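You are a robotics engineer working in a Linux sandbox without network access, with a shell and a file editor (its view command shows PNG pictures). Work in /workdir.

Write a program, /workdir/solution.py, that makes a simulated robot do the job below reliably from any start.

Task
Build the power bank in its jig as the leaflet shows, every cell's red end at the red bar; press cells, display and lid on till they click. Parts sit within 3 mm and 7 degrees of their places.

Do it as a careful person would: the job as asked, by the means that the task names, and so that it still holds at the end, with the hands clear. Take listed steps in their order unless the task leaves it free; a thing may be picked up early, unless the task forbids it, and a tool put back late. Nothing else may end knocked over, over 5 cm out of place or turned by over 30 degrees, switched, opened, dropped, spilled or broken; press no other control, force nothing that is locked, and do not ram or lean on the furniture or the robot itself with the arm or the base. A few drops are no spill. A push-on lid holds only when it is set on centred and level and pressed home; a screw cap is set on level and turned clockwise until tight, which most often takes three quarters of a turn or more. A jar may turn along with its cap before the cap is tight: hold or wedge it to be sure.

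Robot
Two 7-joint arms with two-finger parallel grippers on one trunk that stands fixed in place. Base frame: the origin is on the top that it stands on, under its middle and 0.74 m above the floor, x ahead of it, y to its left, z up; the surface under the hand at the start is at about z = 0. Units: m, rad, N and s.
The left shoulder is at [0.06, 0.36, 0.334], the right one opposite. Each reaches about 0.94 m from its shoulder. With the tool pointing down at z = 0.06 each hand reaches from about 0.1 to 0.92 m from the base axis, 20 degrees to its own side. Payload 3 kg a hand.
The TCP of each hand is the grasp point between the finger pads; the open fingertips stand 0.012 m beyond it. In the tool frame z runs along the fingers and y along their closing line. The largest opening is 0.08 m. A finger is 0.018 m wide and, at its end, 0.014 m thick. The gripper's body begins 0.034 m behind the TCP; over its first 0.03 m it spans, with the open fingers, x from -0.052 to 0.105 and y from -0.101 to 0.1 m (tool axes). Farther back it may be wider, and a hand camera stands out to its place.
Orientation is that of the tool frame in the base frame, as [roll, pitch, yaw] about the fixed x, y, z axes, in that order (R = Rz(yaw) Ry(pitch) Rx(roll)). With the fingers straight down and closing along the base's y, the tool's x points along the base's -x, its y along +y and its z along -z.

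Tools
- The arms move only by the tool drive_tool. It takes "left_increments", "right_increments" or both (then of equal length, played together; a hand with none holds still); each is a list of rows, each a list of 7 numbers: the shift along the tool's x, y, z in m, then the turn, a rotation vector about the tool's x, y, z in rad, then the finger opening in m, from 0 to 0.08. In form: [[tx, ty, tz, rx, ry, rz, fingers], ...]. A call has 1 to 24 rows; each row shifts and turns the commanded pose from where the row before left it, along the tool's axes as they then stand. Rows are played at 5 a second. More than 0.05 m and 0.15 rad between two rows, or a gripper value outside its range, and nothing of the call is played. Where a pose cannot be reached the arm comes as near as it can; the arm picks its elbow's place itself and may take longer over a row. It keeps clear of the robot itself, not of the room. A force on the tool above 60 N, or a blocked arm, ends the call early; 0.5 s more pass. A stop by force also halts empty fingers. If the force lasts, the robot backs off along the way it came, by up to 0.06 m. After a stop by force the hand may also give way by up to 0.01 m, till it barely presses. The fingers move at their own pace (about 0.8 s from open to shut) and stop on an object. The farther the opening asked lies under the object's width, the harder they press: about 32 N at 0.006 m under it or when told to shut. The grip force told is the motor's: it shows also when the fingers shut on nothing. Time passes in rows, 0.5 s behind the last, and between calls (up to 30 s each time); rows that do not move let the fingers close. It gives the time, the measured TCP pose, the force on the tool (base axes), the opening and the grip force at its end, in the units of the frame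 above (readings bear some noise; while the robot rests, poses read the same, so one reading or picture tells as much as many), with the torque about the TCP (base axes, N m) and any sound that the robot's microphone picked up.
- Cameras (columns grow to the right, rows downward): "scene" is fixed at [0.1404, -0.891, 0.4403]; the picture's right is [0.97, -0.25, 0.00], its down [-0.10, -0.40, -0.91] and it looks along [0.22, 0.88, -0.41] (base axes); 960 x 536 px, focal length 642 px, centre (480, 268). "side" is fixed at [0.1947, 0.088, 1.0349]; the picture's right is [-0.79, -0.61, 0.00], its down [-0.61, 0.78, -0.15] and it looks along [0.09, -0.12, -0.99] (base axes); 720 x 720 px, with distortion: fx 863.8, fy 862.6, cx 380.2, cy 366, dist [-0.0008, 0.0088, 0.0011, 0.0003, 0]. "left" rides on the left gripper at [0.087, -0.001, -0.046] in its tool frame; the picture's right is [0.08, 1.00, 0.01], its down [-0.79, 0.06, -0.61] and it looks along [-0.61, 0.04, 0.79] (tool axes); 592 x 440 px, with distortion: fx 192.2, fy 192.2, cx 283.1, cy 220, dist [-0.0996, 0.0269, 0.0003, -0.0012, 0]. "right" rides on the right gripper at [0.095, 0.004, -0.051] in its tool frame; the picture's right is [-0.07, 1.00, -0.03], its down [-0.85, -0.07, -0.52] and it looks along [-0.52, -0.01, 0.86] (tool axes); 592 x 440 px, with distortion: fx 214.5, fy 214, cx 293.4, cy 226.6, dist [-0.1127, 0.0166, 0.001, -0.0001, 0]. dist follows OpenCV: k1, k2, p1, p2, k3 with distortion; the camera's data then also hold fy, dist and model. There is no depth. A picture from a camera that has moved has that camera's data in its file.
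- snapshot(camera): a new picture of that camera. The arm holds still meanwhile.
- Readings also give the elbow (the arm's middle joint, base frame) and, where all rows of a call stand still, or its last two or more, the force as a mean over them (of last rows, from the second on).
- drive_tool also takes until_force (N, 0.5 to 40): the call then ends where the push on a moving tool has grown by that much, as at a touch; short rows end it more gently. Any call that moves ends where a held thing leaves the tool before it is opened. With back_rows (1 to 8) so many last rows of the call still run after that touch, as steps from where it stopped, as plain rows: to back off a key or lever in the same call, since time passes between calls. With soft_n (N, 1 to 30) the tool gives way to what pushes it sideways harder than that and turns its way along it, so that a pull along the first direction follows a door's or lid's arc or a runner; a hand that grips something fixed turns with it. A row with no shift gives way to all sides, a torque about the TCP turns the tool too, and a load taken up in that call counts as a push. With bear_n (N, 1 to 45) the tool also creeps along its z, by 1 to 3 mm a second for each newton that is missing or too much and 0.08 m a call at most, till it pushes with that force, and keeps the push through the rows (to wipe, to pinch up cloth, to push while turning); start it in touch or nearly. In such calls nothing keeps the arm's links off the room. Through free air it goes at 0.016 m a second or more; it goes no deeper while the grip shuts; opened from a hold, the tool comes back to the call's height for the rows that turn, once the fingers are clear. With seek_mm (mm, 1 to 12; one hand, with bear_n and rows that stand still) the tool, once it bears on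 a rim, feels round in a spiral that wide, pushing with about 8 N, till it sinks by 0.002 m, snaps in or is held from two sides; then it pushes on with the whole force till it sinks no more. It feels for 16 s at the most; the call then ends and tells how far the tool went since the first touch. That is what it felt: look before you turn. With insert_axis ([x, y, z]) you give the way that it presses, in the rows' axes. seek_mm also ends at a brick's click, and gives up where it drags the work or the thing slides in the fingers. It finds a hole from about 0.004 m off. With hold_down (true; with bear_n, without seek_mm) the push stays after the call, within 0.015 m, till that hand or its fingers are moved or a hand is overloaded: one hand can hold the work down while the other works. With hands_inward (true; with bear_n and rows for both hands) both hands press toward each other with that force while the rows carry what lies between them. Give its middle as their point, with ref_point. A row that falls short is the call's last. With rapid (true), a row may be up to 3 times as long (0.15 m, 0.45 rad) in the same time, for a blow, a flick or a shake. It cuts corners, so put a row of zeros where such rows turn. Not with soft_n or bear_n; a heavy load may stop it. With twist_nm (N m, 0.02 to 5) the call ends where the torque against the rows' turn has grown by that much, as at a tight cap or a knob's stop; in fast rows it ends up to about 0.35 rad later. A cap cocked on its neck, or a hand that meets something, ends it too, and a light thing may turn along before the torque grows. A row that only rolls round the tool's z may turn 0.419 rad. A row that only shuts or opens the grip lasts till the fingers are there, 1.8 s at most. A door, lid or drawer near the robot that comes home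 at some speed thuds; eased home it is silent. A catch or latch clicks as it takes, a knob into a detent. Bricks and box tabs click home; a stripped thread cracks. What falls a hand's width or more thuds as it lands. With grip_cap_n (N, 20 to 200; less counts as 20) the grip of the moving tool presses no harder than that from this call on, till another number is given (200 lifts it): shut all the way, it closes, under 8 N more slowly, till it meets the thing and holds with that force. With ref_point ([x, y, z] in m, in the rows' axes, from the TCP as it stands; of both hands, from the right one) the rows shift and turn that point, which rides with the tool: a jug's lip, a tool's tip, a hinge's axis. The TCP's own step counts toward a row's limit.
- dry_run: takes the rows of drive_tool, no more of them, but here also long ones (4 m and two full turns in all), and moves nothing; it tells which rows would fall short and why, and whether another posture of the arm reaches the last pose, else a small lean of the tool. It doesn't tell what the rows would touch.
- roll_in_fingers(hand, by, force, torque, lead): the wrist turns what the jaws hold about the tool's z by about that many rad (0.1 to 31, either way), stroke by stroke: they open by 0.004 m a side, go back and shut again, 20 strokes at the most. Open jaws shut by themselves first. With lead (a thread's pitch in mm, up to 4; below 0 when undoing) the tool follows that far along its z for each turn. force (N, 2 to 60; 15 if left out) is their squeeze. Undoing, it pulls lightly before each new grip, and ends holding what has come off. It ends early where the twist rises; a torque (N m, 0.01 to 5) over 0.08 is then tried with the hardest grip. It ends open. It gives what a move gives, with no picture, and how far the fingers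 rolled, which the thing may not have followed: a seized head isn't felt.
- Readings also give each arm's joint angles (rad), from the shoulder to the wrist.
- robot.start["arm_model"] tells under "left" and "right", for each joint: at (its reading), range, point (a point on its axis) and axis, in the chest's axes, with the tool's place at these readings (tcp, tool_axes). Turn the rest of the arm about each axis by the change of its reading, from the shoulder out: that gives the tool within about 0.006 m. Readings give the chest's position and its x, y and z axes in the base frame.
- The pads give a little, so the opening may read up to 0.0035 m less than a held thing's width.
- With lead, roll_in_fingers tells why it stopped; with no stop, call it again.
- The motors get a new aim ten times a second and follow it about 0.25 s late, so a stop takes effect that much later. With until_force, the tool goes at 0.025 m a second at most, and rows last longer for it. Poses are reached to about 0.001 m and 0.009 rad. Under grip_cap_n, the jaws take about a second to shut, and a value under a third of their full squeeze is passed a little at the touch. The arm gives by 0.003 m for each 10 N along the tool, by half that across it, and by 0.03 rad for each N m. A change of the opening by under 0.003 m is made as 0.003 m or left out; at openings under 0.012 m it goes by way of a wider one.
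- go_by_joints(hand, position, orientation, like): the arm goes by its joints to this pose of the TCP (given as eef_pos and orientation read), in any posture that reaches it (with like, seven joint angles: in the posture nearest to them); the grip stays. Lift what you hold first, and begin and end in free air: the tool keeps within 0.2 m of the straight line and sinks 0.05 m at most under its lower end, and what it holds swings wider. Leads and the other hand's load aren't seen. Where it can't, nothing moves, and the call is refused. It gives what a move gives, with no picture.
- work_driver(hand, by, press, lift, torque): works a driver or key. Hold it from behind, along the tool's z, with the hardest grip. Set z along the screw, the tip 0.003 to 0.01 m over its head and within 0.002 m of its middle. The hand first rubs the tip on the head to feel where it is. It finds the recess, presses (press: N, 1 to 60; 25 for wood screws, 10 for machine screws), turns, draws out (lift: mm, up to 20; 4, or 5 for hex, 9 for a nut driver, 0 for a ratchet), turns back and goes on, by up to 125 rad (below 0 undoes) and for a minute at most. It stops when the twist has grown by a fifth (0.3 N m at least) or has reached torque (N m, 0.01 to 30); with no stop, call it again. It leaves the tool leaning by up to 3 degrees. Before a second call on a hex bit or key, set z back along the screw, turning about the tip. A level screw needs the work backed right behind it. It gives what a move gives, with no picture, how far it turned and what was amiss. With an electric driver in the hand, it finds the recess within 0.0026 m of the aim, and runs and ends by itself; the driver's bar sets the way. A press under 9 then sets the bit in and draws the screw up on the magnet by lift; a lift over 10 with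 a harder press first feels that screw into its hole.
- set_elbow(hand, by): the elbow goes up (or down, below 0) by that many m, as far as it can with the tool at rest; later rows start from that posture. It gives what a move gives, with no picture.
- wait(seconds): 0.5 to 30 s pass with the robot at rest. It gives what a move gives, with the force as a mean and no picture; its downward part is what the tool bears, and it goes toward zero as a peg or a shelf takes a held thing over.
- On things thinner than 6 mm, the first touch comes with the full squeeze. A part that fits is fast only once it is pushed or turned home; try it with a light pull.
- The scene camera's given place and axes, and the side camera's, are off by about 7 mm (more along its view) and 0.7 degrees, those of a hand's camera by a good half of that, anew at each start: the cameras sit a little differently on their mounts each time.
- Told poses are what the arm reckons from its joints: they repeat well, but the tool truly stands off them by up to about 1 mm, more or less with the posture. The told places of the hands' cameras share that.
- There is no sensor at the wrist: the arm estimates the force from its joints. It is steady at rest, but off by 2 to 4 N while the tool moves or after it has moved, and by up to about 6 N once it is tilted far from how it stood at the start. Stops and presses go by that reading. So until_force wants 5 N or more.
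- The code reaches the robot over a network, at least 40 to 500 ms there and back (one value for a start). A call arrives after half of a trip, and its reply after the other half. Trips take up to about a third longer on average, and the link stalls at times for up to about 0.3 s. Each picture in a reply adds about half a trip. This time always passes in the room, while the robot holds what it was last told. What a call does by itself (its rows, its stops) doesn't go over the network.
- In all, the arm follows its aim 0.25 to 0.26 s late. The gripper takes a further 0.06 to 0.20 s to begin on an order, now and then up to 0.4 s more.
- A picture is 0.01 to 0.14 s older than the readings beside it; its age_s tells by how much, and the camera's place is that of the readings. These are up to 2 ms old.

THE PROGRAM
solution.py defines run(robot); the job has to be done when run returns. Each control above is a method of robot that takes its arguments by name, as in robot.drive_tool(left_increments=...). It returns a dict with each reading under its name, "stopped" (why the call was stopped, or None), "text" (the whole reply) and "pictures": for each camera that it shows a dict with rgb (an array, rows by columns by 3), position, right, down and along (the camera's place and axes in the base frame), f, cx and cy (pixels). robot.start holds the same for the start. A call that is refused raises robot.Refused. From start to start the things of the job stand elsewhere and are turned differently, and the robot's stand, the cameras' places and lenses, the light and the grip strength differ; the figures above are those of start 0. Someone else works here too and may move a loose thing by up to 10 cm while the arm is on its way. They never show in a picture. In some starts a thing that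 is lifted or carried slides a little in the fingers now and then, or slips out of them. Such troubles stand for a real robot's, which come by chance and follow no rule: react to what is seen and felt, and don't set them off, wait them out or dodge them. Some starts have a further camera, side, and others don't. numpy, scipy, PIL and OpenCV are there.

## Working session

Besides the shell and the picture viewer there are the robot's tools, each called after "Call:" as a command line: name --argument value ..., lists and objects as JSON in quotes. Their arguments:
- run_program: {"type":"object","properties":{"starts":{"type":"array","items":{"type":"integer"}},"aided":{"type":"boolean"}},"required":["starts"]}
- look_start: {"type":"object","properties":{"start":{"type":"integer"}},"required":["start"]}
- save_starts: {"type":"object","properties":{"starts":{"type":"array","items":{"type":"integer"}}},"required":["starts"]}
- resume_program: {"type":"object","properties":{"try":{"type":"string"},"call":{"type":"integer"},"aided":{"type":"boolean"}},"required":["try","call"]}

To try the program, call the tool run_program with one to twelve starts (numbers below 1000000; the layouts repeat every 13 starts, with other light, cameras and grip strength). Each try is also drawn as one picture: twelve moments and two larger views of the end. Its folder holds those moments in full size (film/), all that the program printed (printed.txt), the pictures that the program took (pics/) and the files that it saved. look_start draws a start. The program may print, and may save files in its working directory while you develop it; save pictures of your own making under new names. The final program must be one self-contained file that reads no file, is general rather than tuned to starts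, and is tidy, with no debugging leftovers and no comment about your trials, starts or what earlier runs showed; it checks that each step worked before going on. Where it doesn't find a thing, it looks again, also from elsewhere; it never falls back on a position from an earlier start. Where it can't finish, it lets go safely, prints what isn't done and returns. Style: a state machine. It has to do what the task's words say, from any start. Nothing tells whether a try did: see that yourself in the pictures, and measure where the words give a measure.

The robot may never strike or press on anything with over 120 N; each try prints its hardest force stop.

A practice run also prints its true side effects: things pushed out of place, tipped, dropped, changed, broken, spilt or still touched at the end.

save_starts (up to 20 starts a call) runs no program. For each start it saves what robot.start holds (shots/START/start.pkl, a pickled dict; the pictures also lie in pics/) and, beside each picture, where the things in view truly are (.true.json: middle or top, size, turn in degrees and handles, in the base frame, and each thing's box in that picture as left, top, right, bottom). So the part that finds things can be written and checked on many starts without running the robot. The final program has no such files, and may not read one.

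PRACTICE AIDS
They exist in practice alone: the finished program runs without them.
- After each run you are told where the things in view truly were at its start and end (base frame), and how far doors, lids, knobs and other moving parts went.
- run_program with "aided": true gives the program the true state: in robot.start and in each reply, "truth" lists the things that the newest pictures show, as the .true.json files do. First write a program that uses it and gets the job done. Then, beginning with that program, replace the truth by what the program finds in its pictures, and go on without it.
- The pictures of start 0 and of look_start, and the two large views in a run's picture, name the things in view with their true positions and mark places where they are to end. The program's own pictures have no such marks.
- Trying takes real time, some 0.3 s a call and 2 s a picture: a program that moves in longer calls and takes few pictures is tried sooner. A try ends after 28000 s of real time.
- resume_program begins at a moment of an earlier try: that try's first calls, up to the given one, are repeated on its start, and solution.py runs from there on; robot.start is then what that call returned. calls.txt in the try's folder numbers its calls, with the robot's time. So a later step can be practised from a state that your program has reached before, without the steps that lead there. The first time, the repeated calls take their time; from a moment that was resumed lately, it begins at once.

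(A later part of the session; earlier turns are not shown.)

```bash
cd /workdir && cat src/c_vision.py
```

```text
# ----------------------------------------------------------------------- cameras and edge fitting

MOUNT_DOUBT = np.r_[6.0, 6.0, 9.0, 0.015, 0.015, 0.015, np.full(7, 0.0007)]  # shift, turn, joint zeros
READING_DOUBT = np.r_[np.full(3, 0.06), np.full(3, 0.0002)]
EDGE_DOUBT = 0.6    # px
GAMMA = 1.6         # blur spreads light evenly, not pixel values
FAINT = 0.07        # weakest contrast that counts as an edge


def finger_boxes(gap):
    """Boxes that fill the two fingers, in tool axes."""
    pieces = ((9, 0, 15.2, -6.5, 12), (9, 6, 20, -14, -6.5), (9, 11, 26, -24, -14), (11, 11, 26.5, -36, -24))
    return np.array([np.sort([(-x, side * (gap / 2 + near), top), (x, side * (gap / 2 + far), end)], axis=0)
                     for x, near, far, top, end in pieces for side in (1, -1)])


PALM_BOX = np.array([[(-30.0, -104, -110), (30, 104, -32)]])


def crossed(points, eye, boxes):
    """Which of the lines of sight from the points to the eye pass through one of the boxes."""
    way = eye - points
    way = np.where(np.abs(way) < 1e-6, 1e-6, way)[:, None]
    a, b = (boxes[:, 0] - points[:, None]) / way, (boxes[:, 1] - points[:, None]) / way
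    enters, leaves = np.minimum(a, b).max(-1), np.maximum(a, b).min(-1)
    return ((enters < leaves) & (leaves > 0) & (enters < 1)).any(1)


class Rig:
    """An arm's joints and hand camera, with the measured errors of the camera's mount and the joints' zeros."""

    def __init__(self, model, chest):
        self.model, self.chest = model, chest
        self.camera = np.eye(4)     # in tool axes
        self.error = np.zeros(13)
        self.balance = np.ones(3, np.float32)

    def joint_lines(self, joints):
        T, axes, points = self.chest, [], []
        for axis, point, turn in zip(self.model["axis"], self.model["point"], np.subtract(joints, self.model["at"])):
            axis, point = unit(np.array(axis)), 1000 * np.array(point)
            axes.append(T[:3, :3] @ axis)
            points.append(carry(T, point))
            T = T @ pose(point, axis * turn) @ pose(-point)
        return np.array(axes), np.array(points)

    def joint_effect(self, joints, at):
        """How a pose at this place shifts and turns with each joint."""
        axes, points = self.joint_lines(joints)
        return np.c_[np.cross(axes, at - points), axes].T

    def true_pose(self, told, joints):
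        return nudged(told, self.joint_effect(joints, told[:3, 3]) @ self.error[6:])


class View:
    """A picture from a hand camera."""

    def __init__(self, picture, rig, joints, gap):
        self.rig, self.joints, self.gap = rig, joints, gap
        self.raw = picture["rgb"]
        self.focus = np.array([picture["f"], picture.get("fy", picture["f"])])
        self.centre = np.array([picture["cx"], picture["cy"]]) - 0.5
        self.lens = np.array(picture.get("dist", np.zeros(5)), float)
        self.size = np.array(self.raw.shape[1::-1])
        axes = Rotation.from_matrix(np.c_[picture["right"], picture["down"], picture["along"]])
        self.told = pose(1000 * np.array(picture["position"]), axes.as_rotvec())
        self.effect = np.c_[np.kron(np.eye(2), self.told[:3, :3]), rig.joint_effect(joints, self.told[:3, 3])]
        self.develop()
        self.correct()

    def develop(self):
        self.rgb = cv2.GaussianBlur(self.raw * self.rig.balance, (0, 0), 0.6)

    def correct(self):
        self.pose = nudged(self.told, self.effect @ self.rig.error)
        self.eye = self.pose[:3, 3]
        self.tool = self.rig.true_pose(self.told @ inverse(self.rig.camera), self.joints)

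    def project(self, points):
        """Pixels of the points, and which of them lie in the picture."""
        local = (points - self.eye) @ self.pose[:3, :3]
        x, y = np.clip(np.moveaxis(local[..., :2] / np.maximum(local[..., 2:], 1), -1, 0), -4, 4)
        k1, k2, p1, p2, k3 = self.lens
        r = x * x + y * y
        bulge = 1 + r * (k1 + r * (k2 + r * k3))
        pixels = np.stack([x * bulge + 2 * p1 * x * y + p2 * (r + 2 * x * x),
                           y * bulge + 2 * p2 * x * y + p1 * (r + 2 * y * y)], -1) * self.focus + self.centre
        unfolded = (r < 4) & (1 + r * (3 * k1 + r * (5 * k2 + r * 7 * k3)) > 0.3)
        return pixels, (local[..., 2] > 20) & unfolded & ((pixels > 4) & (pixels < self.size - 5)).all(-1)

    def rays(self, pixels):
        """Lines of sight through the pixels, in the camera's axes."""
        matrix = np.array([[self.focus[0], 0, self.centre[0]], [0, self.focus[1], self.centre[1]], [0, 0, 1]])
        flat = cv2.undistortPointsIter(np.array(pixels, float).reshape(-1, 1, 2), matrix, self.lens,
                                       None, None, (3, 40, 1e-6)).reshape(-1, 2)
        return unit(np.c_[flat, np.ones(len(flat))])

    def colours(self, pixels):
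        return cv2.remap(self.rgb, pixels.astype(np.float32), None, cv2.INTER_CUBIC, borderMode=cv2.BORDER_REPLICATE)

    def behind_gripper(self, points, margin=1.5):
        to_tool = inverse(self.tool)
        boxes = np.r_[finger_boxes(self.gap), PALM_BOX] + margin * np.array([[-1], [1]])
        return crossed(carry(to_tool, points), carry(to_tool, self.eye), boxes)

    def covered(self, grid):
        """The same for a fine grid of places."""
        coarse = grid[::4, ::4]
        hidden = self.behind_gripper(coarse.reshape(-1, 3), 4).reshape(coarse.shape[:2])
        return np.kron(hidden, np.ones((4, 4), bool))[:grid.shape[0], :grid.shape[1]]


class Thing:
    def __init__(self, kind, at, scale):
        self.kind, self.pose, self.scale = kind, at, scale
        self.shape = SHAPES[kind]

    def place(self, points):
        return carry(self.pose, self.scale * np.asarray(points, float))

    def local(self, points):
        return carry(inverse(self.pose), points) / self.scale

    @property
    def middle(self):
        return self.place((self.shape.low + self.shape.high) / 2)

    @property
    def radius(self):
        return self.scale * np.linalg.norm(self.shape.high - self.shape.low) / 2

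    def corners(self, margin=0):
        return self.place(list(itertools.product(*zip(self.shape.low - margin, self.shape.high + margin))))

    def at(self, other_pose):
        return Thing(self.kind, other_pose, self.scale)

    def distances(self, points):
        """How far each point lies outside the thing; below 0 inside it."""
        local = self.local(points)[:, None]
        beyond = np.maximum(self.shape.solids[:, 0] - local, local - self.shape.solids[:, 1])
        return self.scale * (np.linalg.norm(np.maximum(beyond, 0), axis=-1) + np.minimum(beyond.max(-1), 0)).min(1)

    def hides(self, points, eye, margin):
        return crossed(self.local(points), self.local(eye), self.shape.solids + margin * np.array([[-1], [1]]))


def tints(rgb):
    """How white, black, red, blue, green and yellow the colours are."""
    r, g, b = np.moveaxis(rgb, -1, 0)
    return np.stack([rgb.min(-1), -rgb.max(-1), r - 1.25 * g, 1.5 * (b - g), 2 * g - 1.3 * r - 1.7 * b, r - b])


def edges_in_view(thing, view, others):
    """The thing's edge points that nothing hides, their colours, their pixels and the way out across each."""
    point, tangent, out, colour = thing.shape.seen_from(thing.local(view.eye))
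    placed = thing.place(point)
    pixel, shows = view.project(placed)
    across = unit(view.project(thing.place(point + 0.1 * tangent))[0] - pixel)[:, ::-1] * (1, -1)
    across *= np.where(dot(across, view.project(thing.place(point + 0.1 * out))[0] - pixel) < 0, -1, 1)[:, None]
    if shows.any():
        shows &= ~view.behind_gripper(placed) & ~thing.hides(placed, view.eye, -0.35)
        for other in others:
            if other is not thing and np.linalg.norm(other.middle - thing.middle) < other.radius + thing.radius + 60:
                shows &= ~other.hides(placed, view.eye, 0.3)
    return point[shows], colour[shows], pixel[shows], across[shows]


class Edges:
    """A thing's edge points as a picture shows them, each looked for within reach px of where it should be."""

    def __init__(self, thing, view, reach, others=()):
        self.thing, self.view = thing, view
        self.point, self.colour, pixel, across = edges_in_view(thing, view, others)
        self.count, self.contrast, self.plane = len(pixel), np.zeros(0), np.zeros((0, 3))
        if self.count:
            along = across[:, ::-1] * (-1, 1)
            offset = self.search(pixel, along, across, reach + 2 * thing.shape.glints)
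            pixel = pixel + (offset - thing.shape.glints * np.median(offset).clip(-1.5, 3))[:, None] * across
            plane = np.cross(view.rays(pixel), view.rays(pixel + along))
            self.plane = plane / (dot(plane, view.rays(pixel + across)) + 1e-12)[:, None]

    def search(self, pixel, along, across, reach):
        """Offsets of the edges: the face's colour picks each one, and the step in colour there pins it down."""
        offsets = np.arange(-round(2 * reach) - 6, round(2 * reach) + 7) / 2
        line = pixel[:, None] + offsets[:, None] * across[:, None]
        rgb = sum(self.view.colours(line + aside * along[:, None]) for aside in (-0.7, 0, 0.7)) / 3
        each = np.arange(self.count)
        tint = tints(rgb)[self.colour, each]
        drop = (tint[:, :-6] + tint[:, 1:-5] - tint[:, 5:-1] - tint[:, 6:])[:, 3:-3] / 2
        best = np.argmax(drop * np.exp(-0.5 * (offsets[6:-6] / reach) ** 2), 1) + 6
        inside, outside = rgb[each, best - 3], rgb[each, best + 3]
        self.contrast = drop[each, best - 6] / (np.maximum(inside, outside).max(-1) + 25)
        rgb = np.maximum(rgb, 0) ** GAMMA
        change = rgb[each, best - 3] - rgb[each, best + 3]
        change = change + 2 * change.mean(-1, keepdims=True)
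        slope = np.pad(dot(rgb[:, :-2] - rgb[:, 2:], change[:, None]), ((0, 0), (1, 1)))
        best = best + np.argmax(slope[each[:, None], best[:, None] + np.arange(-2, 3)], 1) - 2
        before, peak, after = (slope[each, best + k] for k in (-1, 0, 1))
        self.contrast[(before > peak) | (after > peak)] = 0
        return offsets[best] + np.clip(0.25 * (after - before) / np.maximum(2 * peak - before - after, 1e-6), -0.5, 0.5)

    def errors(self):
        """For each point: how many px it lies off its edge, how that grows with its place, and the place."""
        placed = self.thing.place(self.point)
        sight = placed - self.view.eye
        distance = np.linalg.norm(sight, axis=1, keepdims=True)
        gradient = self.plane @ self.view.pose[:3, :3].T / distance
        return dot(gradient, sight), gradient, placed

    def weights(self, error, tolerance):
        trust = np.clip((self.contrast - FAINT / 2) / (3 * FAINT), 0, 1)
        return trust / (1 + (error / tolerance) ** 2) ** 2 / EDGE_DOUBT ** 2

    def agree(self, tolerance=0.8):
        return (np.abs(self.errors()[0]) < tolerance) & (self.contrast > FAINT)


def sensitivity(gradient, placed, pivot):
    return np.c_[gradient, np.cross(placed - pivot, gradient)]


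def stiffness(shift, turn, axes=np.eye(3)):
    """How firmly a pose is believed, from the doubt in its shifts along and turns about the given axes."""
    frame = np.kron(np.eye(2), axes)
    return frame @ np.diag(1 / np.r_[shift, turn] ** 2.0) @ frame.T


def agreement(thing, views, others=()):
    """The share of the thing's visible edge points that the pictures bear out, and how many there are."""
    found = np.concatenate([Edges(thing, view, 2, others).agree() for view in views])
    return found.sum() / (len(found) + 2), len(found)


def slide(thing, views, steps, others=()):
    """Nudges the thing by that one of the steps at which its edges show best."""
    total = np.zeros(len(steps))
    for view in views:
        point, colour, pixel, across = edges_in_view(thing, view, others)
        placed = thing.place(point)
        moves = [np.broadcast_to(way, placed.shape) for way in (X, Y, Z)]
        moves += [np.cross(way, placed - thing.pose[:3, 3]) for way in (X, Y, Z)]
        effect = np.stack([view.project(placed + 0.01 * move)[0] - pixel for move in moves], 1) / 0.01
        at = np.float32(pixel[:, None]) + np.float32(steps) @ np.float32(effect)
        images = tints(view.rgb)
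        for own in np.unique(colour):
            inside, outside = (cv2.remap(images[own], at[colour == own] + np.float32(side * across[colour == own, None]),
                                         None, cv2.INTER_LINEAR, borderMode=cv2.BORDER_REPLICATE) for side in (-1, 1))
            total += np.tanh((inside - outside) / 40).sum(0)
    thing.pose = nudged(thing.pose, steps[np.argmax(total - 1e-3 * np.abs(steps).sum(1))])


def lattice(*spans):
    """Every combination of evenly spread values; each span is (largest value, count to each side)."""
    return np.array(list(itertools.product(*(np.linspace(-most, most, 2 * count + 1) for most, count in spans))))


def fit(thing, views, belief, expected=None, others=(), reaches=(5, 3, 1.5, 1.5)):
    """Moves the thing till its edges lie on the pictures'. Returns how firmly they hold it there."""
    expected = thing.pose if expected is None else expected
    for reach in reaches:
        found = [Edges(thing, view, reach, others) for view in views]
        for tolerance in (reach, 0.6 * reach, 0.4 * reach):
            firmness, pull = belief.copy(), belief @ difference(thing.pose, expected)
            for edges in found:
                error, gradient, placed = edges.errors()
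                rows = sensitivity(gradient, placed, thing.pose[:3, 3])
                weighted = rows.T * edges.weights(error, tolerance) / max(1, reach / 1.5) ** 2
                firmness += weighted @ rows
                pull += weighted @ error
            thing.pose = nudged(thing.pose, -np.linalg.solve(firmness, pull))
    return firmness


def calibrate_by_edges(things, views, rigs, reaches=(3, 2, 1.5, 1.5)):
    """Refines the rigs' errors, the things' poses and their common scale together."""
    first = 13 * len(rigs) + 1
    size = first + 6 * len(things)
    doubt = np.r_[np.tile(MOUNT_DOUBT, len(rigs)), 0.02, np.tile([3, 3, 3, 0.03, 0.03, 0.03], len(things))]
    for reach in reaches:
        firmness, pull = np.diag(1 / doubt ** 2), np.zeros(size)
        pull[:first - 1] = np.concatenate([rig.error / MOUNT_DOUBT ** 2 for rig in rigs])
        for view in views:
            joint = np.diag(np.r_[np.zeros(size), 1 / READING_DOUBT ** 2, 0])
            for index, thing in enumerate(things):
                edges = Edges(thing, view, reach, things)
                error, gradient, placed = edges.errors()
                camera = -sensitivity(gradient, placed, view.eye)
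                rows = np.c_[camera @ view.effect, dot(gradient, placed - thing.pose[:3, 3]) / thing.scale,
                             sensitivity(gradient, placed, thing.pose[:3, 3]), camera, error]
                slots = np.r_[13 * rigs.index(view.rig) + np.arange(13), first - 1,
                              first + 6 * index + np.arange(6), size + np.arange(7)]
                joint[np.ix_(slots, slots)] += rows.T * edges.weights(error, 0.4 * reach) @ rows
            own = slice(size, size + 6)
            joint -= joint[:, own] @ np.linalg.solve(joint[own, own], joint[own])
            firmness += joint[:size, :size]
            pull += joint[:size, -1]
        step = -np.linalg.solve(firmness, pull)
        for index, rig in enumerate(rigs):
            rig.error = rig.error + step[13 * index:13 * index + 13]
        for thing, own_step in zip(things, step[first:].reshape(-1, 6)):
            thing.pose, thing.scale = nudged(thing.pose, own_step), thing.scale + step[first - 1]
        for view in views:
            view.correct()


def plan_view(view, height, grain, radius):
    """The picture as seen from straight above, on the level at this height: image, what is seen, places."""
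    steps = np.arange(-radius, radius, grain, dtype=np.float32)
    places = np.dstack([*np.meshgrid(view.eye[0] + steps, view.eye[1] - steps), np.full((len(steps),) * 2, height)])
    pixels, seen = view.project(places)
    return view.colours(pixels), seen & ~view.covered(places), places


def landmarks(view):
    """Lines of sight, in the camera's axes, to distinct spots of a picture, and their descriptions."""
    grain = 0.8 * view.eye[2] / view.focus[0]
    image, seen, places = plan_view(view, 0, grain, 1.5 * view.eye[2])
    grey = image.mean(-1)
    grey = np.clip(grey * 220 / np.percentile(grey[seen], 99), 0, 255).astype(np.uint8)
    spots, looks = cv2.SIFT_create(900, contrastThreshold=0.02).detectAndCompute(
        grey, cv2.erode(seen.astype(np.uint8), np.ones((9, 9))))
    small = [i for i, spot in enumerate(spots) if spot.size < 10]
    if len(small) < 3:
        return None
    at = np.array([spots[i].pt for i in small]) - 0.25
    found = places[0, 0] + grain * np.c_[at[:, 0], -at[:, 1], np.zeros(len(at))]
    return unit((found - view.eye) @ view.pose[:3, :3]), looks[small]


def meeting(eyes, rays):
    """Where pairs of lines of sight come nearest, how far along each that is, and by what angle they miss."""
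    base, normal = eyes[1] - eyes[0], np.cross(rays[0], rays[1])
    lengths = np.array([dot(np.cross(base, ray), normal) for ray in rays[::-1]]) / (dot(normal, normal) + 1e-12)
    miss = dot(base, unit(normal)) / (np.hypot(*lengths) + 1e-6)
    return (eyes + lengths[..., None] * rays).mean(0), lengths, miss


def calibrate_by_landmarks(views, rigs):
    """Finds the rigs' errors from spots that show in two pictures. Returns the spots' places."""
    marks = [landmarks(view) for view in views]
    owners, sights = [], []
    for i, j in itertools.combinations([i for i, mark in enumerate(marks) if mark], 2):
        if 50 < np.linalg.norm(views[i].eye - views[j].eye) < 300:
            for best, second in cv2.BFMatcher().knnMatch(marks[i][1], marks[j][1], k=2):
                if best.distance < min(0.75 * second.distance, 220):
                    owners.append((i, j))
                    sights.append((marks[i][0][best.queryIdx], marks[j][0][best.trainIdx]))
    owners, sights = np.array(owners, int).reshape(-1, 2).T, np.array(sights).reshape(-1, 2, 3).transpose(1, 0, 2)

    def meet(errors):
        poses = np.array([nudged(view.told, view.effect @ errors.reshape(-1, 13)[rigs.index(view.rig)])
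                          for view in views])[owners]
        return meeting(poses[..., :3, 3], np.einsum("knij,knj->kni", poses[..., :3, :3], sights))

    errors, doubt = np.concatenate([rig.error for rig in rigs]), np.tile(MOUNT_DOUBT, len(rigs))
    for tolerance in np.geomspace(0.03, 0.0015, 12):
        places, lengths, miss = meet(errors)
        sound = (lengths.min(0) > 100) & (lengths.max(0) < 600) & (places[:, 2] > -40)
        rows = np.array([(meet(errors + 1e-3 * step)[2] - miss) * 1e3 for step in np.diag(doubt)]).T
        weighted = rows.T * sound / (1 + (miss / tolerance) ** 2) ** 2 / (3 * tolerance) ** 2
        errors = errors - doubt * np.linalg.solve(weighted @ rows + np.eye(len(doubt)), weighted @ miss + errors / doubt)
    for rig, error in zip(rigs, errors.reshape(-1, 13)):
        rig.error = error
    for view in views:
        view.correct()
    places, _, miss = meet(errors)
    return places[sound & (np.abs(miss) < 0.002)]


def balance_colours(rig, views):
    """Takes the palest things that a camera has seen for white."""
    own = [view for view in views if view.rig is rig]
    rgb = np.concatenate([cv2.resize(view.raw, (74, 55), interpolation=cv2.INTER_AREA).reshape(-1, 3) for view in own])
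    rgb = rgb[rgb.max(1) < 245]
    white = rgb[rgb.min(1) >= np.percentile(rgb.min(1), 90)].mean(0)
    rig.balance = (180 / white).astype(np.float32)
    for view in own:
        view.develop()
```

```bash
cd /workdir && cat src/d_find.py src/e_arm.py
```

```text
# ---------------------------------------------------------------------------------- finding things

PLAN_LOW, PLAN_HIGH, GRAIN = np.float32([-60, -700]), np.float32([760, 700]), 1.6
SURE = 0.45     # the agreement at which a thing counts as seen


def ramp(value, start, end):
    return np.clip((value - start) / (end - start), 0, 1)


def colour_maps(rgb):
    """How well each pixel passes for each colour, from 0 to 1. TOP is the bench top's colour."""
    hue, strength, light = cv2.split(cv2.cvtColor(np.maximum(rgb, 0).astype(np.float32), cv2.COLOR_RGB2HSV))

    def hued(start, end, soft):
        return ramp(np.abs((hue - (start + end) / 2 + 180) % 360 - 180), (end - start) / 2 + soft, (end - start) / 2)

    return {WHITE: ramp(strength, 0.32, 0.2) * ramp(light, 65, 100),
            BLACK: ramp(light, 115, 30),
            RED: hued(-15, 26, 8) * ramp(strength, 0.4, 0.55) * ramp(light, 40, 60),
            BLUE: hued(198, 235, 10) * ramp(strength, 0.3, 0.45),
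            YELLOW: hued(35, 58, 6) * ramp(strength, 0.45, 0.65),
            WOOD: hued(12, 50, 10) * ramp(strength, 0.15, 0.25) * ramp(strength, 0.6, 0.5),
            TOP: hued(115, 185, 10) * ramp(strength, 0.12, 0.22) * ramp(light, 30, 50)}


class Plan:
    """The bench from straight above, put together from pictures, as a map for each colour."""

    def __init__(self, views, level):
        self.views = views
        x, y = np.meshgrid(*(np.arange(low, high, GRAIN) for low, high in zip(PLAN_LOW, PLAN_HIGH)), indexing="ij")
        self.places = np.dstack([x, y, np.full_like(x, level)])
        total, weight = np.zeros_like(self.places), np.zeros_like(x)
        for view in views:
            reach = 1.6 * (view.eye[2] - level)
            low, high = self.index(view.eye[:2] - reach), self.index(view.eye[:2] + reach)
            part = np.s_[low[0]:high[0] + 1, low[1]:high[1] + 1]
            places = self.places[part]
            pixels, seen = view.project(places)
            steep = (seen & ~view.covered(places)) * unit(view.eye - places)[..., 2] ** 16
            total[part] += view.colours(pixels) * steep[..., None]
            weight[part] += steep
        self.rgb = total / np.maximum(weight, 1e-30)[..., None]
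        self.maps = colour_maps(self.rgb)
        light, blue_share = self.rgb.max(-1), self.rgb[..., 2] / (self.rgb[..., 1] + 1)
        usual = np.median(np.r_[blue_share[self.maps[TOP] > 0.9], np.full(3000, 0.85)])
        self.maps[GREEN] = self.maps[TOP] * ramp(blue_share, usual - 0.03, usual - 0.11)
        around = cv2.morphologyEx(light, cv2.MORPH_CLOSE, np.ones((15, 15)))
        self.maps[BLACK] = ramp(light / (around + 1), 0.85, 0.6) * (weight > 0)

    def index(self, at):
        cell = np.rint((at - PLAN_LOW) / GRAIN).astype(np.int32)
        return tuple(np.clip(cell[..., k], 0, self.places.shape[k] - 1) for k in range(2))

    def matches(self, pattern, scale, yaws, least=0.35):
        """Places and turns, best first, where the maps look like a pattern."""
        colour, _, points = pattern[0]
        size = np.abs(points).max(0)
        stride = 3 if size.max() > 80 else 2 if size.max() > 20 else 1
        near = cv2.blur(self.maps[colour], (2 * int(size.min() / GRAIN) + 1,) * 2)[::stride, ::stride] > 0.2
        spots = self.places[::stride, ::stride][near]
        scores = np.zeros((len(yaws), len(spots)))
        for (row, yaw), (colour, weight, points) in itertools.product(enumerate(yaws), pattern):
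            at = np.float32(spots[:, None, :2]) + np.float32(scale * points @ pose(turn=yaw * Z)[:2, :2].T)
            scores[row] += weight * self.maps[colour][self.index(at)].mean(-1)
        best = scores.max(0)
        while len(best) and best.max() > least:
            i = best.argmax()
            yield spots[i], yaws[scores[:, i].argmax()], best[i]
            best[np.linalg.norm(spots - spots[i], axis=1) < max(10, 0.4 * size.max())] = -1

    def erase(self, corners, colours=range(TOP)):
        outline = cv2.convexHull(np.rint((corners[:, :2] - PLAN_LOW) / GRAIN).astype(np.int32)[:, ::-1].copy())
        for colour in colours:
            cv2.fillConvexPoly(self.maps[colour], outline, 0)


def area(x, y, at=(0, 0)):
    """Points that fill a rectangle of these half sizes."""
    spans = [np.linspace(-half, half, int(np.clip(half / 2 + 1.6, 1, 9))) for half in (x, y)]
    return np.array(list(itertools.product(*spans))) + at


def border(x, y, beyond=0):
    """Points along the sides of a rectangle of these half sizes, or so far beyond them."""
    return np.array([point for side in (1, -1) for s in np.linspace(-0.9, 0.9, 5)
                     for point in ((side * (x + beyond), s * y), (s * x, side * (y + beyond)))])


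def circle(radius):
    turns = np.arange(12) * np.pi / 6
    return radius * np.c_[np.cos(turns), np.sin(turns)]


def patch_of(colour, x, y, inset):
    inner = max(x - inset, 0), max(y - inset, 0)
    return [(colour, 1, border(*inner)), (colour, -1, border(*inner, 2 * inset))]


def turns(stop, step):
    return np.radians(np.arange(0, stop, step))


# What each thing looks like in a plan, as (colour, weight, points), and the turns that are tried.
PATTERNS = {
    "leaflet": ([(WHITE, 0.6, area(195, 0, (0, 7))), (WHITE, -0.6, area(195, 0, (0, -9)))]
                + [(WHITE, weight, area(0, 15, (side * x, 30))) for side in (1, -1)
                   for weight, x in ((0.2, 203), (-0.2, 240))], turns(80, 2) - np.radians(130)),
    "jig": (patch_of(WOOD, *JIG_PLATE[:2], 6)
            + [(BLACK, 0.25, area(4, 1, (x, y))) for x in (-86, 86) for y in (-41.5, 41.5)], turns(180, 3)),
    "lid": (patch_of(BLUE, *LID[:2], 6) + [(BLUE, -0.4, area(30, 0))], turns(180, 4)),
    "shell": (patch_of(WHITE, *SHELL[:2], 5), turns(180, 4)),
    "board": ([(BLUE, 0.7, area(8, 20, (-9, 2))), (WHITE, 0.3, area(3, 10, (12, -9))), (BLUE, -1, border(25, 31))],
              turns(360, 8)),
    "strap": (patch_of(RED, *STRAP[:2], 4), turns(180, 4)),
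    "cell": ([(GREEN, 0.5, area(4, 22, (0, -6))), (RED, 0.5, area(4, 1, (0, 27))), (GREEN, -0.4, border(13, 37))],
             turns(360, 6)),
    "red bar": (patch_of(RED, *BAR[:2], 5), turns(180, 2)),
    "black bar": (patch_of(BLACK, *BAR[:2], 5), turns(180, 2)),
    "port plate": (patch_of(BLACK, *PLATE[:2], 5), turns(180, 4)),
    "display": ([(BLACK, 0.3, area(3, 8)), (WHITE, -0.5, area(3, 8)), (WHITE, 0.7, border(6.6, 12.5)),
                 (WHITE, -0.7, border(6.6, 12.5, 5))], turns(180, 9)),
    "reflector": ([(WHITE, 1, circle(4)), (WHITE, -1, circle(11)), (BLUE, -0.3, circle(11))], turns(1, 1)),
    "button": ([(RED, 1, circle(2.5)), (RED, -1, circle(9)), (WHITE, -0.3, circle(9))], turns(1, 1)),
}
TWO_WAYS = ("jig", "lid", "shell", "red bar", "black bar", "port plate")    # a plan doesn't tell their ends apart
HALF_TURN = pose(turn=np.pi * Z)


def likeness(thing, views, others=()):
    """From -1 to 1: how well the colours at the thing's marks bear out which way round it is."""
    marks, votes = thing.shape.marks, []
    points = thing.place(marks[:, :3])
    for view in views if len(marks) else ():
        pixels, shows = view.project(points)
        shows &= (dot(marks[:, 3:6], unit(thing.local(view.eye) - marks[:, :3])) > 0.3) & ~view.behind_gripper(points)
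        for other in others:
            shows &= other is thing or ~other.hides(points, view.eye, 0.3)
        maps = colour_maps(view.colours(pixels[None]))
        votes += [marks[i, 7] * (2 * maps[marks[i, 6]][0, i] - 1) for i in np.flatnonzero(shows)]
    return sum(votes) / (len(votes) + 1)


def nearest_views(views, at, count=8):
    showing = [view for view in views if view.project(at)[1] and not view.behind_gripper(at[None])[0]]
    return sorted(showing, key=lambda view: np.linalg.norm(view.eye - at))[:count]


def best_fit(guesses, views, others=(), tilt=0.1):
    """Fits rough guesses of one thing to the pictures. Returns the best one and its agreement."""
    rated = []
    for thing in guesses:
        near = nearest_views(views, thing.middle)
        if near:
            reaches = (8, 5, 3, 1.5, 1.5) if thing.radius > 90 else (3, 2, 1.5, 1.5)
            if thing.radius <= 90:
                slide(thing, near[:6], lattice((6, 4), (6, 4), (6, 3), (0, 0), (0, 0), (0, 0)), others)
            fit(thing, near, stiffness((6, 6, 6), (tilt, tilt, 0.1)), others=others, reaches=reaches)
            share = agreement(thing, near, others)[0]
            rated.append((share + 0.5 * likeness(thing, views, others), share, thing))
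    _, share, thing = max(rated, key=lambda entry: entry[0], default=(0, 0, guesses[0]))
    return thing, share


def sightings(kind, plan, scales, level, others=(), tries=6):
    """The things of a kind that the plan suggests, each with its agreement, best first."""
    pattern, yaws = PATTERNS[kind]
    found = []
    for at, yaw, score in itertools.islice(plan.matches(pattern, np.mean(scales), yaws), tries):
        ways = (np.eye(4), HALF_TURN) if kind in TWO_WAYS else (np.eye(4),)
        guesses = [Thing(kind, pose((*at[:2], level - SHAPES[kind].low[2]), yaw * Z) @ way, scale)
                   for scale in scales for way in ways]
        thing, share = best_fit(guesses, plan.views, others, tilt=0.005 if kind == "jig" else 0.15)
        found.append((share + score, thing, share))
    apart = []
    for _, thing, share in sorted(found, key=lambda entry: -entry[0]):
        if all(np.linalg.norm(thing.middle - other.middle) > 12 for other, _ in apart):
            apart.append((thing, share))
    return apart


# ------------------------------------------------------------------------------------------ the arms

DOWN = pose(turn=np.pi * Y)     # fingers down, camera toward the robot
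TIP = 12.0                      # from the TCP to the fingertips
WIDEST = 80.0
WRIST_MIDDLE, WRIST_RANGE = 0.785, 2.86
TOUCH = 6.0                     # N


def tool_pose(at, yaw=0.0, pitch=0.0):
    return pose(at, yaw * Z) @ DOWN @ pose(turn=pitch * Y)


def backed(tool, by):
    return tool @ pose(-by * Z)


class Setback(Exception):
    """Something didn't go as planned; the step is taken up again from a fresh look."""


class Arm:
    def __init__(self, robot, name):
        start = robot.start
        chest = pose(1000 * np.array(start["chest position"]))
        chest[:3, :3] = np.array(start["chest axes"]).T
        self.robot, self.name, self.rig = robot, name, Rig(start["arm_model"][name], chest)
        self.read(start)
        self.aim, self.opening = self.told, min(self.gap, WIDEST)
        self.shoulder = self.rig.joint_lines(self.joints)[1][1]
        self.side = np.sign(self.shoulder[1])
        self.looks = 0
        self.view(start["pictures"][name])

    def read(self, reply):
        def reading(key):
            return np.array(reply[f"{self.name}_{key}"], float)

        self.told = pose(1000 * reading("eef_pos"), Rotation.from_euler("xyz", reading("orientation")).as_rotvec())
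        self.joints, self.force, self.gap = reading("joint angles"), reading("wrist_force"), 1000 * reading("finger_gap")
        self.stopped, self.text = reply.get("stopped"), reply.get("text", "")

    @property
    def pose(self):
        return self.rig.true_pose(self.told, self.joints)

    def view(self, picture):
        """The camera's place is told more finely than the tool's, so the offset between the two is averaged."""
        view = View(picture, self.rig, self.joints, self.gap)
        self.looks += 1
        self.rig.camera = nudged(self.rig.camera, difference(inverse(self.told) @ view.told, self.rig.camera) / self.looks)
        return view

    def look(self):
        return self.view(self.robot.snapshot(camera=self.name)["pictures"][self.name])

    def eye_at(self, place, yaw, pitch, distance=0):
        """The tool pose from which the camera faces a place at this distance."""
        camera = tool_pose((0, 0, 0), yaw, pitch) @ self.rig.camera
        return tool_pose(place - carry(camera, distance * Z), yaw, pitch)

    def easy_yaw(self, at):
        """The yaw at which the wrist is in the middle of its range."""
        return heading(at - self.shoulder) - self.side * WRIST_MIDDLE

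    def coordinates(self, tool):
        """A tool pose as place, lean and the yaw to which the wrist has to be wound."""
        lean = unit(np.cross(-Z, tool[:3, 2])) * angle_between(-Z, tool[:3, 2])
        easy = self.easy_yaw(tool[:3, 3])
        return np.r_[tool[:3, 3], lean, easy + wrapped(heading(-(pose(turn=-lean) @ tool)[:3, 0]) - easy)]

    def strain(self, tool):
        """How awkward a pose is for the arm; over 1 it is out of the question."""
        wound = abs(self.coordinates(tool)[6] - self.easy_yaw(tool[:3, 3])) / (WRIST_RANGE - 0.25)
        stretch = abs(np.linalg.norm((backed(tool, 210)[:3, 3] - self.shoulder)[:2]) - 490) / 310
        return max(wound, stretch) ** 3

    def between(self, start, stops, stride, turn=0.14):
        """Poses that lead from start through the stops, at most stride and turn apart."""
        poses = []
        for a, b in itertools.pairwise(map(self.coordinates, [start, *stops])):
            way = b - a
            count = max(np.linalg.norm(way[:3]) / stride, (np.linalg.norm(way[3:6]) + abs(way[6])) / turn, 1)
            for at in np.linspace(a, b, int(np.ceil(count)) + 1)[1:]:
                poses.append(pose(at[:3], at[3:6]) @ tool_pose((0, 0, 0), at[6]))
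        return poses

    def rows(self, poses):
        """The rows that lead through the poses, rounded as the robot rounds them, and where they end."""
        rows, aim = [], self.aim
        for target in poses:
            row = np.r_[difference(inverse(aim) @ target, np.eye(4)), self.opening]
            rows.append((row / (1000, 1000, 1000, 1, 1, 1, 1000)).round(4).tolist())
            aim = aim @ pose(1000 * np.array(rows[-1][:3]), rows[-1][3:6])
        return {f"{self.name}_increments": rows}, aim

    def reaches(self, *stops):
        poses = self.between(self.aim, stops, 900, 2.0)
        return not any("fall short" in key for key in self.robot.dry_run(**self.rows(poses[:24])[0]))

    def feel(self, *stops, stride=45, opening=None, rest=0, **options):
        """Drives through the stops and rests for so many rows. Returns why it was stopped, if it was."""
        if opening is not None:
            self.opening = float(np.clip(opening, 0, WIDEST))
        poses = self.between(self.aim, stops, stride)
        poses += [stops[-1] if stops else self.aim] * rest
        for first in range(0, len(poses), 24):
            rows, aim = self.rows(poses[first:first + 24])
            self.read(self.robot.drive_tool(**rows, **options))
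            self.aim = self.pose if "commanded pose is now" in self.text else aim
            if self.stopped:
                break
        return self.stopped

    def drive(self, *stops, **options):
        if self.feel(*stops, **options):
            raise Setback(f"the {self.name} arm was stopped: {self.stopped}")

    def home_in(self, target, tolerance=0.2, tries=6, **options):
        """Comes down on a pose precisely. The arm leaves out tiny steps, so each try starts with a hop."""
        for attempt in range(tries):
            self.drive(nudged(target, np.array([0, 0, 5, 0, 0, 0.025])), raised(target, 2.5), target, rest=2, **options)
            error = difference(self.pose, target)
            self.aim = nudged(self.aim, error / min(attempt + 1, 3))
            if max(np.linalg.norm(error[:2]), abs(error[2]) / 2, 80 * np.abs(error[3:]).max()) < tolerance:
                return
        if np.linalg.norm(error[:3]) > 1.5:
            raise Setback(f"the {self.name} arm doesn't get to its place")
```

```bash
cd /workdir && cat src/f_bench.py
```

```text
# ----------------------------------------------------------------------------------------- the bench

KIT = {"lid": 1, "shell": 1, "board": 1, "strap": 1, "cell": 6, "red bar": 1, "black bar": 1, "port plate": 1,
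       "display": 1, "reflector": 1, "button": 1}
AMPLE = 15.0    # clearance beyond which more doesn't matter


def skin(boxes, spacing):
    """Points on the faces of boxes."""
    points = []
    for low, high in boxes:
        lines = [np.linspace(a, b, int(np.ceil((b - a) / spacing)) + 1) for a, b in zip(low, high)]
        grid = np.stack(np.meshgrid(*lines), -1).reshape(-1, 3)
        points.append(grid[((grid == low) | (grid == high)).any(1)])
    return np.concatenate(points)


FINGER_SKIN = skin(finger_boxes(2), 4)
HAND_SKIN = skin([((-34, -105, -100), (34, 105, -31)), ((-55, -30, -110), (0, 30, -31)),
                  ((0, -25, -110), (125, 25, -28)), ((-65, -65, -300), (65, 65, -110))], 14)


def hand_points(gap):
    return np.r_[FINGER_SKIN + np.outer(np.sign(FINGER_SKIN[:, 1]), Y) * (gap / 2 - 1), HAND_SKIN]


class Bench:
    """What is known of the bench: fixtures to keep off, the jig, loose parts and those that are built in."""

    def __init__(self, arms):
        self.level, self.scale, self.jig = -4.0, 1.0, None
        self.fixtures = [Thing("trunk", np.eye(4), 1)] + [Thing("foot", pose(arm.shoulder * (1, 1, 0)), 1) for arm in arms]
        self.loose, self.built = [], []

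    @property
    def parts(self):
        return ([self.jig] if self.jig else []) + self.built + self.loose

    def clearance(self, points, without=None):
        least = min(AMPLE, points[:, 2].min() - self.level)
        low, high = points.min(0) - AMPLE, points.max(0) + AMPLE
        for thing in self.fixtures + self.parts:
            corners = thing.corners()
            if thing is not without and (corners.max(0) > low).all() and (corners.min(0) < high).all():
                near = ((points > corners.min(0) - AMPLE) & (points < corners.max(0) + AMPLE)).all(1)
                least = thing.distances(points[near]).min(initial=least)
        return least

    def find_fixtures(self, plan):
        """The leaflets stand in a row at the back, and the bench ends square to that row."""
        pattern, yaws = PATTERNS["leaflet"]
        stands = []
        for at, yaw, _ in itertools.islice(plan.matches(pattern, 1, yaws, 0.55), 12):
            offsets = [np.abs(carry(inverse(stand), at)) for stand in stands]
            if at[0] > 330 and at[1] > -400 and all(along > 450 and across < 60 for along, across, _ in offsets):
                stand = pose((*at[:2], self.level + 2), yaw * Z)
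                leaflet = Thing("leaflet", stand @ pose(turn=LEAFLET[2] * X), 1)
                fit(leaflet, plan.views, stiffness((10, 10, 3), (1e-4, 1e-4, 0.03)), reaches=(10, 6, 3))
                self.fixtures.append(leaflet)
                stands.append(leaflet.pose @ pose(turn=-LEAFLET[2] * X))
        row = min(stands, key=lambda stand: abs(stand[1, 3]), default=pose(500 * X, -np.pi / 2 * Z))
        counts, ends = np.histogram(carry(inverse(row), plan.places[plan.maps[TOP] > 0.5])[:, 0], np.arange(300, 900, 5))
        self.fixtures.append(Thing("beyond", row @ pose(ends[np.argmax(counts <= 0.15 * counts.max())] * X), 1))

    def blank_known(self, plan):
        for thing in self.fixtures:
            if thing.kind == "leaflet":
                plan.erase(carry(thing.pose, [(side * x, y, 0) for side in (1, -1) for x, y in ((216, -12), (260, 700))]))
            elif thing.kind == "beyond":
                plan.erase(thing.corners(8))
        for side in itertools.product((1, -1), repeat=2) if self.jig else ():
            plan.erase(self.jig.place(np.c_[circle(5) + np.multiply(side, JIG_SCREW[:2]), np.zeros(12)]))
        for thing in self.built + self.loose:
            plan.erase(thing.corners(1))

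    def find_jig(self, plan):
        self.blank_known(plan)
        for jig, share in sightings("jig", plan, (0.93, 0.97, 1.01, 1.05, 1.09), self.level, tries=2)[:1]:
            if share > 0.4:
                self.jig = jig
                self.measure()

    def measure(self):
        self.scale = self.jig.scale
        self.level = self.jig.pose[2, 3] - self.scale * JIG_PLATE[2]

    def missing(self, kind):
        return KIT[kind] - sum(thing.kind == kind for thing in self.parts)

    def find_parts(self, plan):
        """Adds those of the missing parts that the plan's pictures show."""
        for kind in filter(self.missing, KIT):
            self.blank_known(plan)
            level = self.level + (7 if kind in ("board", "strap") else 4)
            for thing, share in sightings(kind, plan, (self.scale,), level, self.parts, self.missing(kind) + 4):
                if self.missing(kind) and share > SURE and thing.corners()[:, 2].min() > self.level - 4:
                    self.loose.append(thing)


# --------------------------------------------------------------------------------- grips and seats

# Where the fingertips end, the line they close along, the part's width there, and the room left on each side.
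Grip = namedtuple("Grip", "at across width room")
GRIPS = {
    "shell": [Grip((bay_x(3), 0, 6.5), X, PITCH + 2 * RIB[0], 1.8)],
    "red bar": [Grip((0, 0, BAR[2] - 4.8), Y, 2 * BAR[1], 6)],
    "black bar": [Grip((0, 0, BAR[2] - 4.8), Y, 2 * BAR[1], 6)],
    "board": [Grip((13, np.mean(SOCKET[2:4]), 5.0), Y, SOCKET[3] - SOCKET[2] + 2 * SOCKET[4], 3)],
    "port plate": [Grip((0, 0, PLATE[2] - 4.8), X, 2 * PLATE[0], 6)],
    "cell": [Grip((0, 0, 1.5), Y, 2 * CELL[1], 4), Grip((0, 0, -3), X, 2 * CELL[0], 3)],
    "strap": [Grip((0, 0, -0.8), Y, 2 * STRAP[1], 3)],
    "button": [Grip((0, 0, BUTTON[1] - 5.8), Y, 2 * BUTTON[0], 3)],
    "reflector": [Grip((0, 0, REFLECTOR[1] - 4), Y, 2 * REFLECTOR[0], 3)],
    "display": [Grip((0, 0, DISPLAY[2] - 3), Y, 2 * DISPLAY[1], 3)],
    "lid": [Grip((0, 0, HANDLE[3] - 4), Y, 2 * HANDLE[2], 6)],
}
LEANS = [(0, 0), (0, 0.25), (0, 0.5), (0, 0.75), (0.2, 0), (0.3, 0), (0.4, 0), (0, 1.0)]    # about the tool's x and y

# Turns that leave a part as it was.
SPINS = [pose(turn=turn * Z) for turn in turns(360, 15)]
SAME = {"cell": [pose(turn=turn * Y) for turn in (0, 0.3, -0.3, 0.6, -0.6, 0.9, -0.9)], "button": SPINS,
        "reflector": SPINS, "strap": SPINS[::12], "display": SPINS[::12]}

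# A part, the part it sits in and where, how far above its seat it can first touch, and whether it clicks home.
Step = namedtuple("Step", "kind base at entry clicks")
STEPS = [Step("shell", "jig", (0, 0, 0), 7, False),
         Step("red bar", "shell", (BAYS_X, 34.1, SHELL[4]), 11, False),
         Step("black bar", "shell", (BAYS_X, -34.1, SHELL[4]), 11, False),
         Step("board", "shell", (66.5, 0, LEDGE[4]), 6, False),
         Step("port plate", "shell", (90.2, 0, SHELL[4]), 11, False),
         *[Step("cell", "shell", (bay_x(bay), 0, SHELL[4] + CELL[0]), 17, True) for bay in range(6)],
         Step("strap", "shell", (BAYS_X, 0, SHELL[4] + 2 * CELL[0]), 3, False),
         Step("display", "board", (*DISPLAY_AT, BOARD[2]), 3, True),
         Step("reflector", "board", (*LAMP_AT, BOARD[2]), 3, False),
         Step("button", "board", (*SWITCH_AT, SWITCH[1]), 6, False),
         Step("lid", "shell", (0, 0, SHELL[2]), 15, True)]
LET_GO = 2.0    # how far each finger opens to leave a part

# A way to move a part: the tool's poses at both ends, and how far above its seat the fingers have to let go.
Move = namedtuple("Move", "cost arm grip pick place drop")


def tool_in(grip, scale, flip, roll, pitch):
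    """The tool's pose in the axes of the gripped part."""
    tips = pose(scale * np.array(grip.at) + 6 * abs(np.sin(pitch)) * Z)
    tips[:3, :3] = np.c_[np.cross(Z, flip * grip.across), flip * grip.across, -Z]
    return backed(tips @ pose(turn=(roll, pitch, 0)), TIP)


def opening_for(grip, scale):
    return min(scale * grip.width + 2 * grip.room, WIDEST)


def moves(bench, arms, part, seat):
    """Ways to take a part to a seat with the hand clear of everything else, the more upright ones first."""
    def at_pick(tool, grip):
        points = hand_points(opening_for(grip, part.scale))
        room = min(bench.clearance(carry(backed(tool, back), points), part) for back in (0, 12))
        return (np.inf if room < 0.8 else 0.3 * max(0, 1 - room / 4)), 0

    def at_seat(tool, grip):
        points = carry(tool, hand_points(part.scale * grip.width + LET_GO))
        drop = 0
        while drop < 14 and (room := bench.clearance(points + drop * Z, part)) < 0.1:
            drop += max(0.1 - room, 0.2)
        return (np.inf if drop >= 14 else 0.15 * drop), drop

    def options(at, tool, grip, judge):
        found = {arm: [] for arm in arms}
        for same in SAME.get(part.kind, SPINS[:1]):
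            placed = at @ same @ tool
            strains = {arm: arm.strain(placed) for arm in arms}
            cost, drop = judge(placed, grip) if min(strains.values()) < 1 else (np.inf, 0)
            for arm in arms:
                if strains[arm] < 1 and cost < np.inf:
                    found[arm].append((cost + strains[arm] + angle_between(placed[:3, 2], -Z), placed, drop))
        return {arm: sorted(entries, key=lambda entry: entry[0]) for arm, entries in found.items()}

    for roll, pitch in LEANS:
        found = []
        for grip, flip, sign in itertools.product(GRIPS[part.kind], (1, -1), (1, -1) if roll or pitch else (1,)):
            picks = options(part.pose, tool_in(grip, part.scale, flip, sign * roll, sign * pitch), grip, at_pick)
            places = options(seat, tool_in(grip, part.scale, flip, 0, sign * pitch), grip, at_seat)
            for arm in arms:
                found += [Move(first + second, arm, grip, pick, place, drop)
                          for first, pick, _ in picks[arm][:6] for second, place, drop in places[arm][:1]]
        yield from sorted(found, key=lambda move: move.cost)
```

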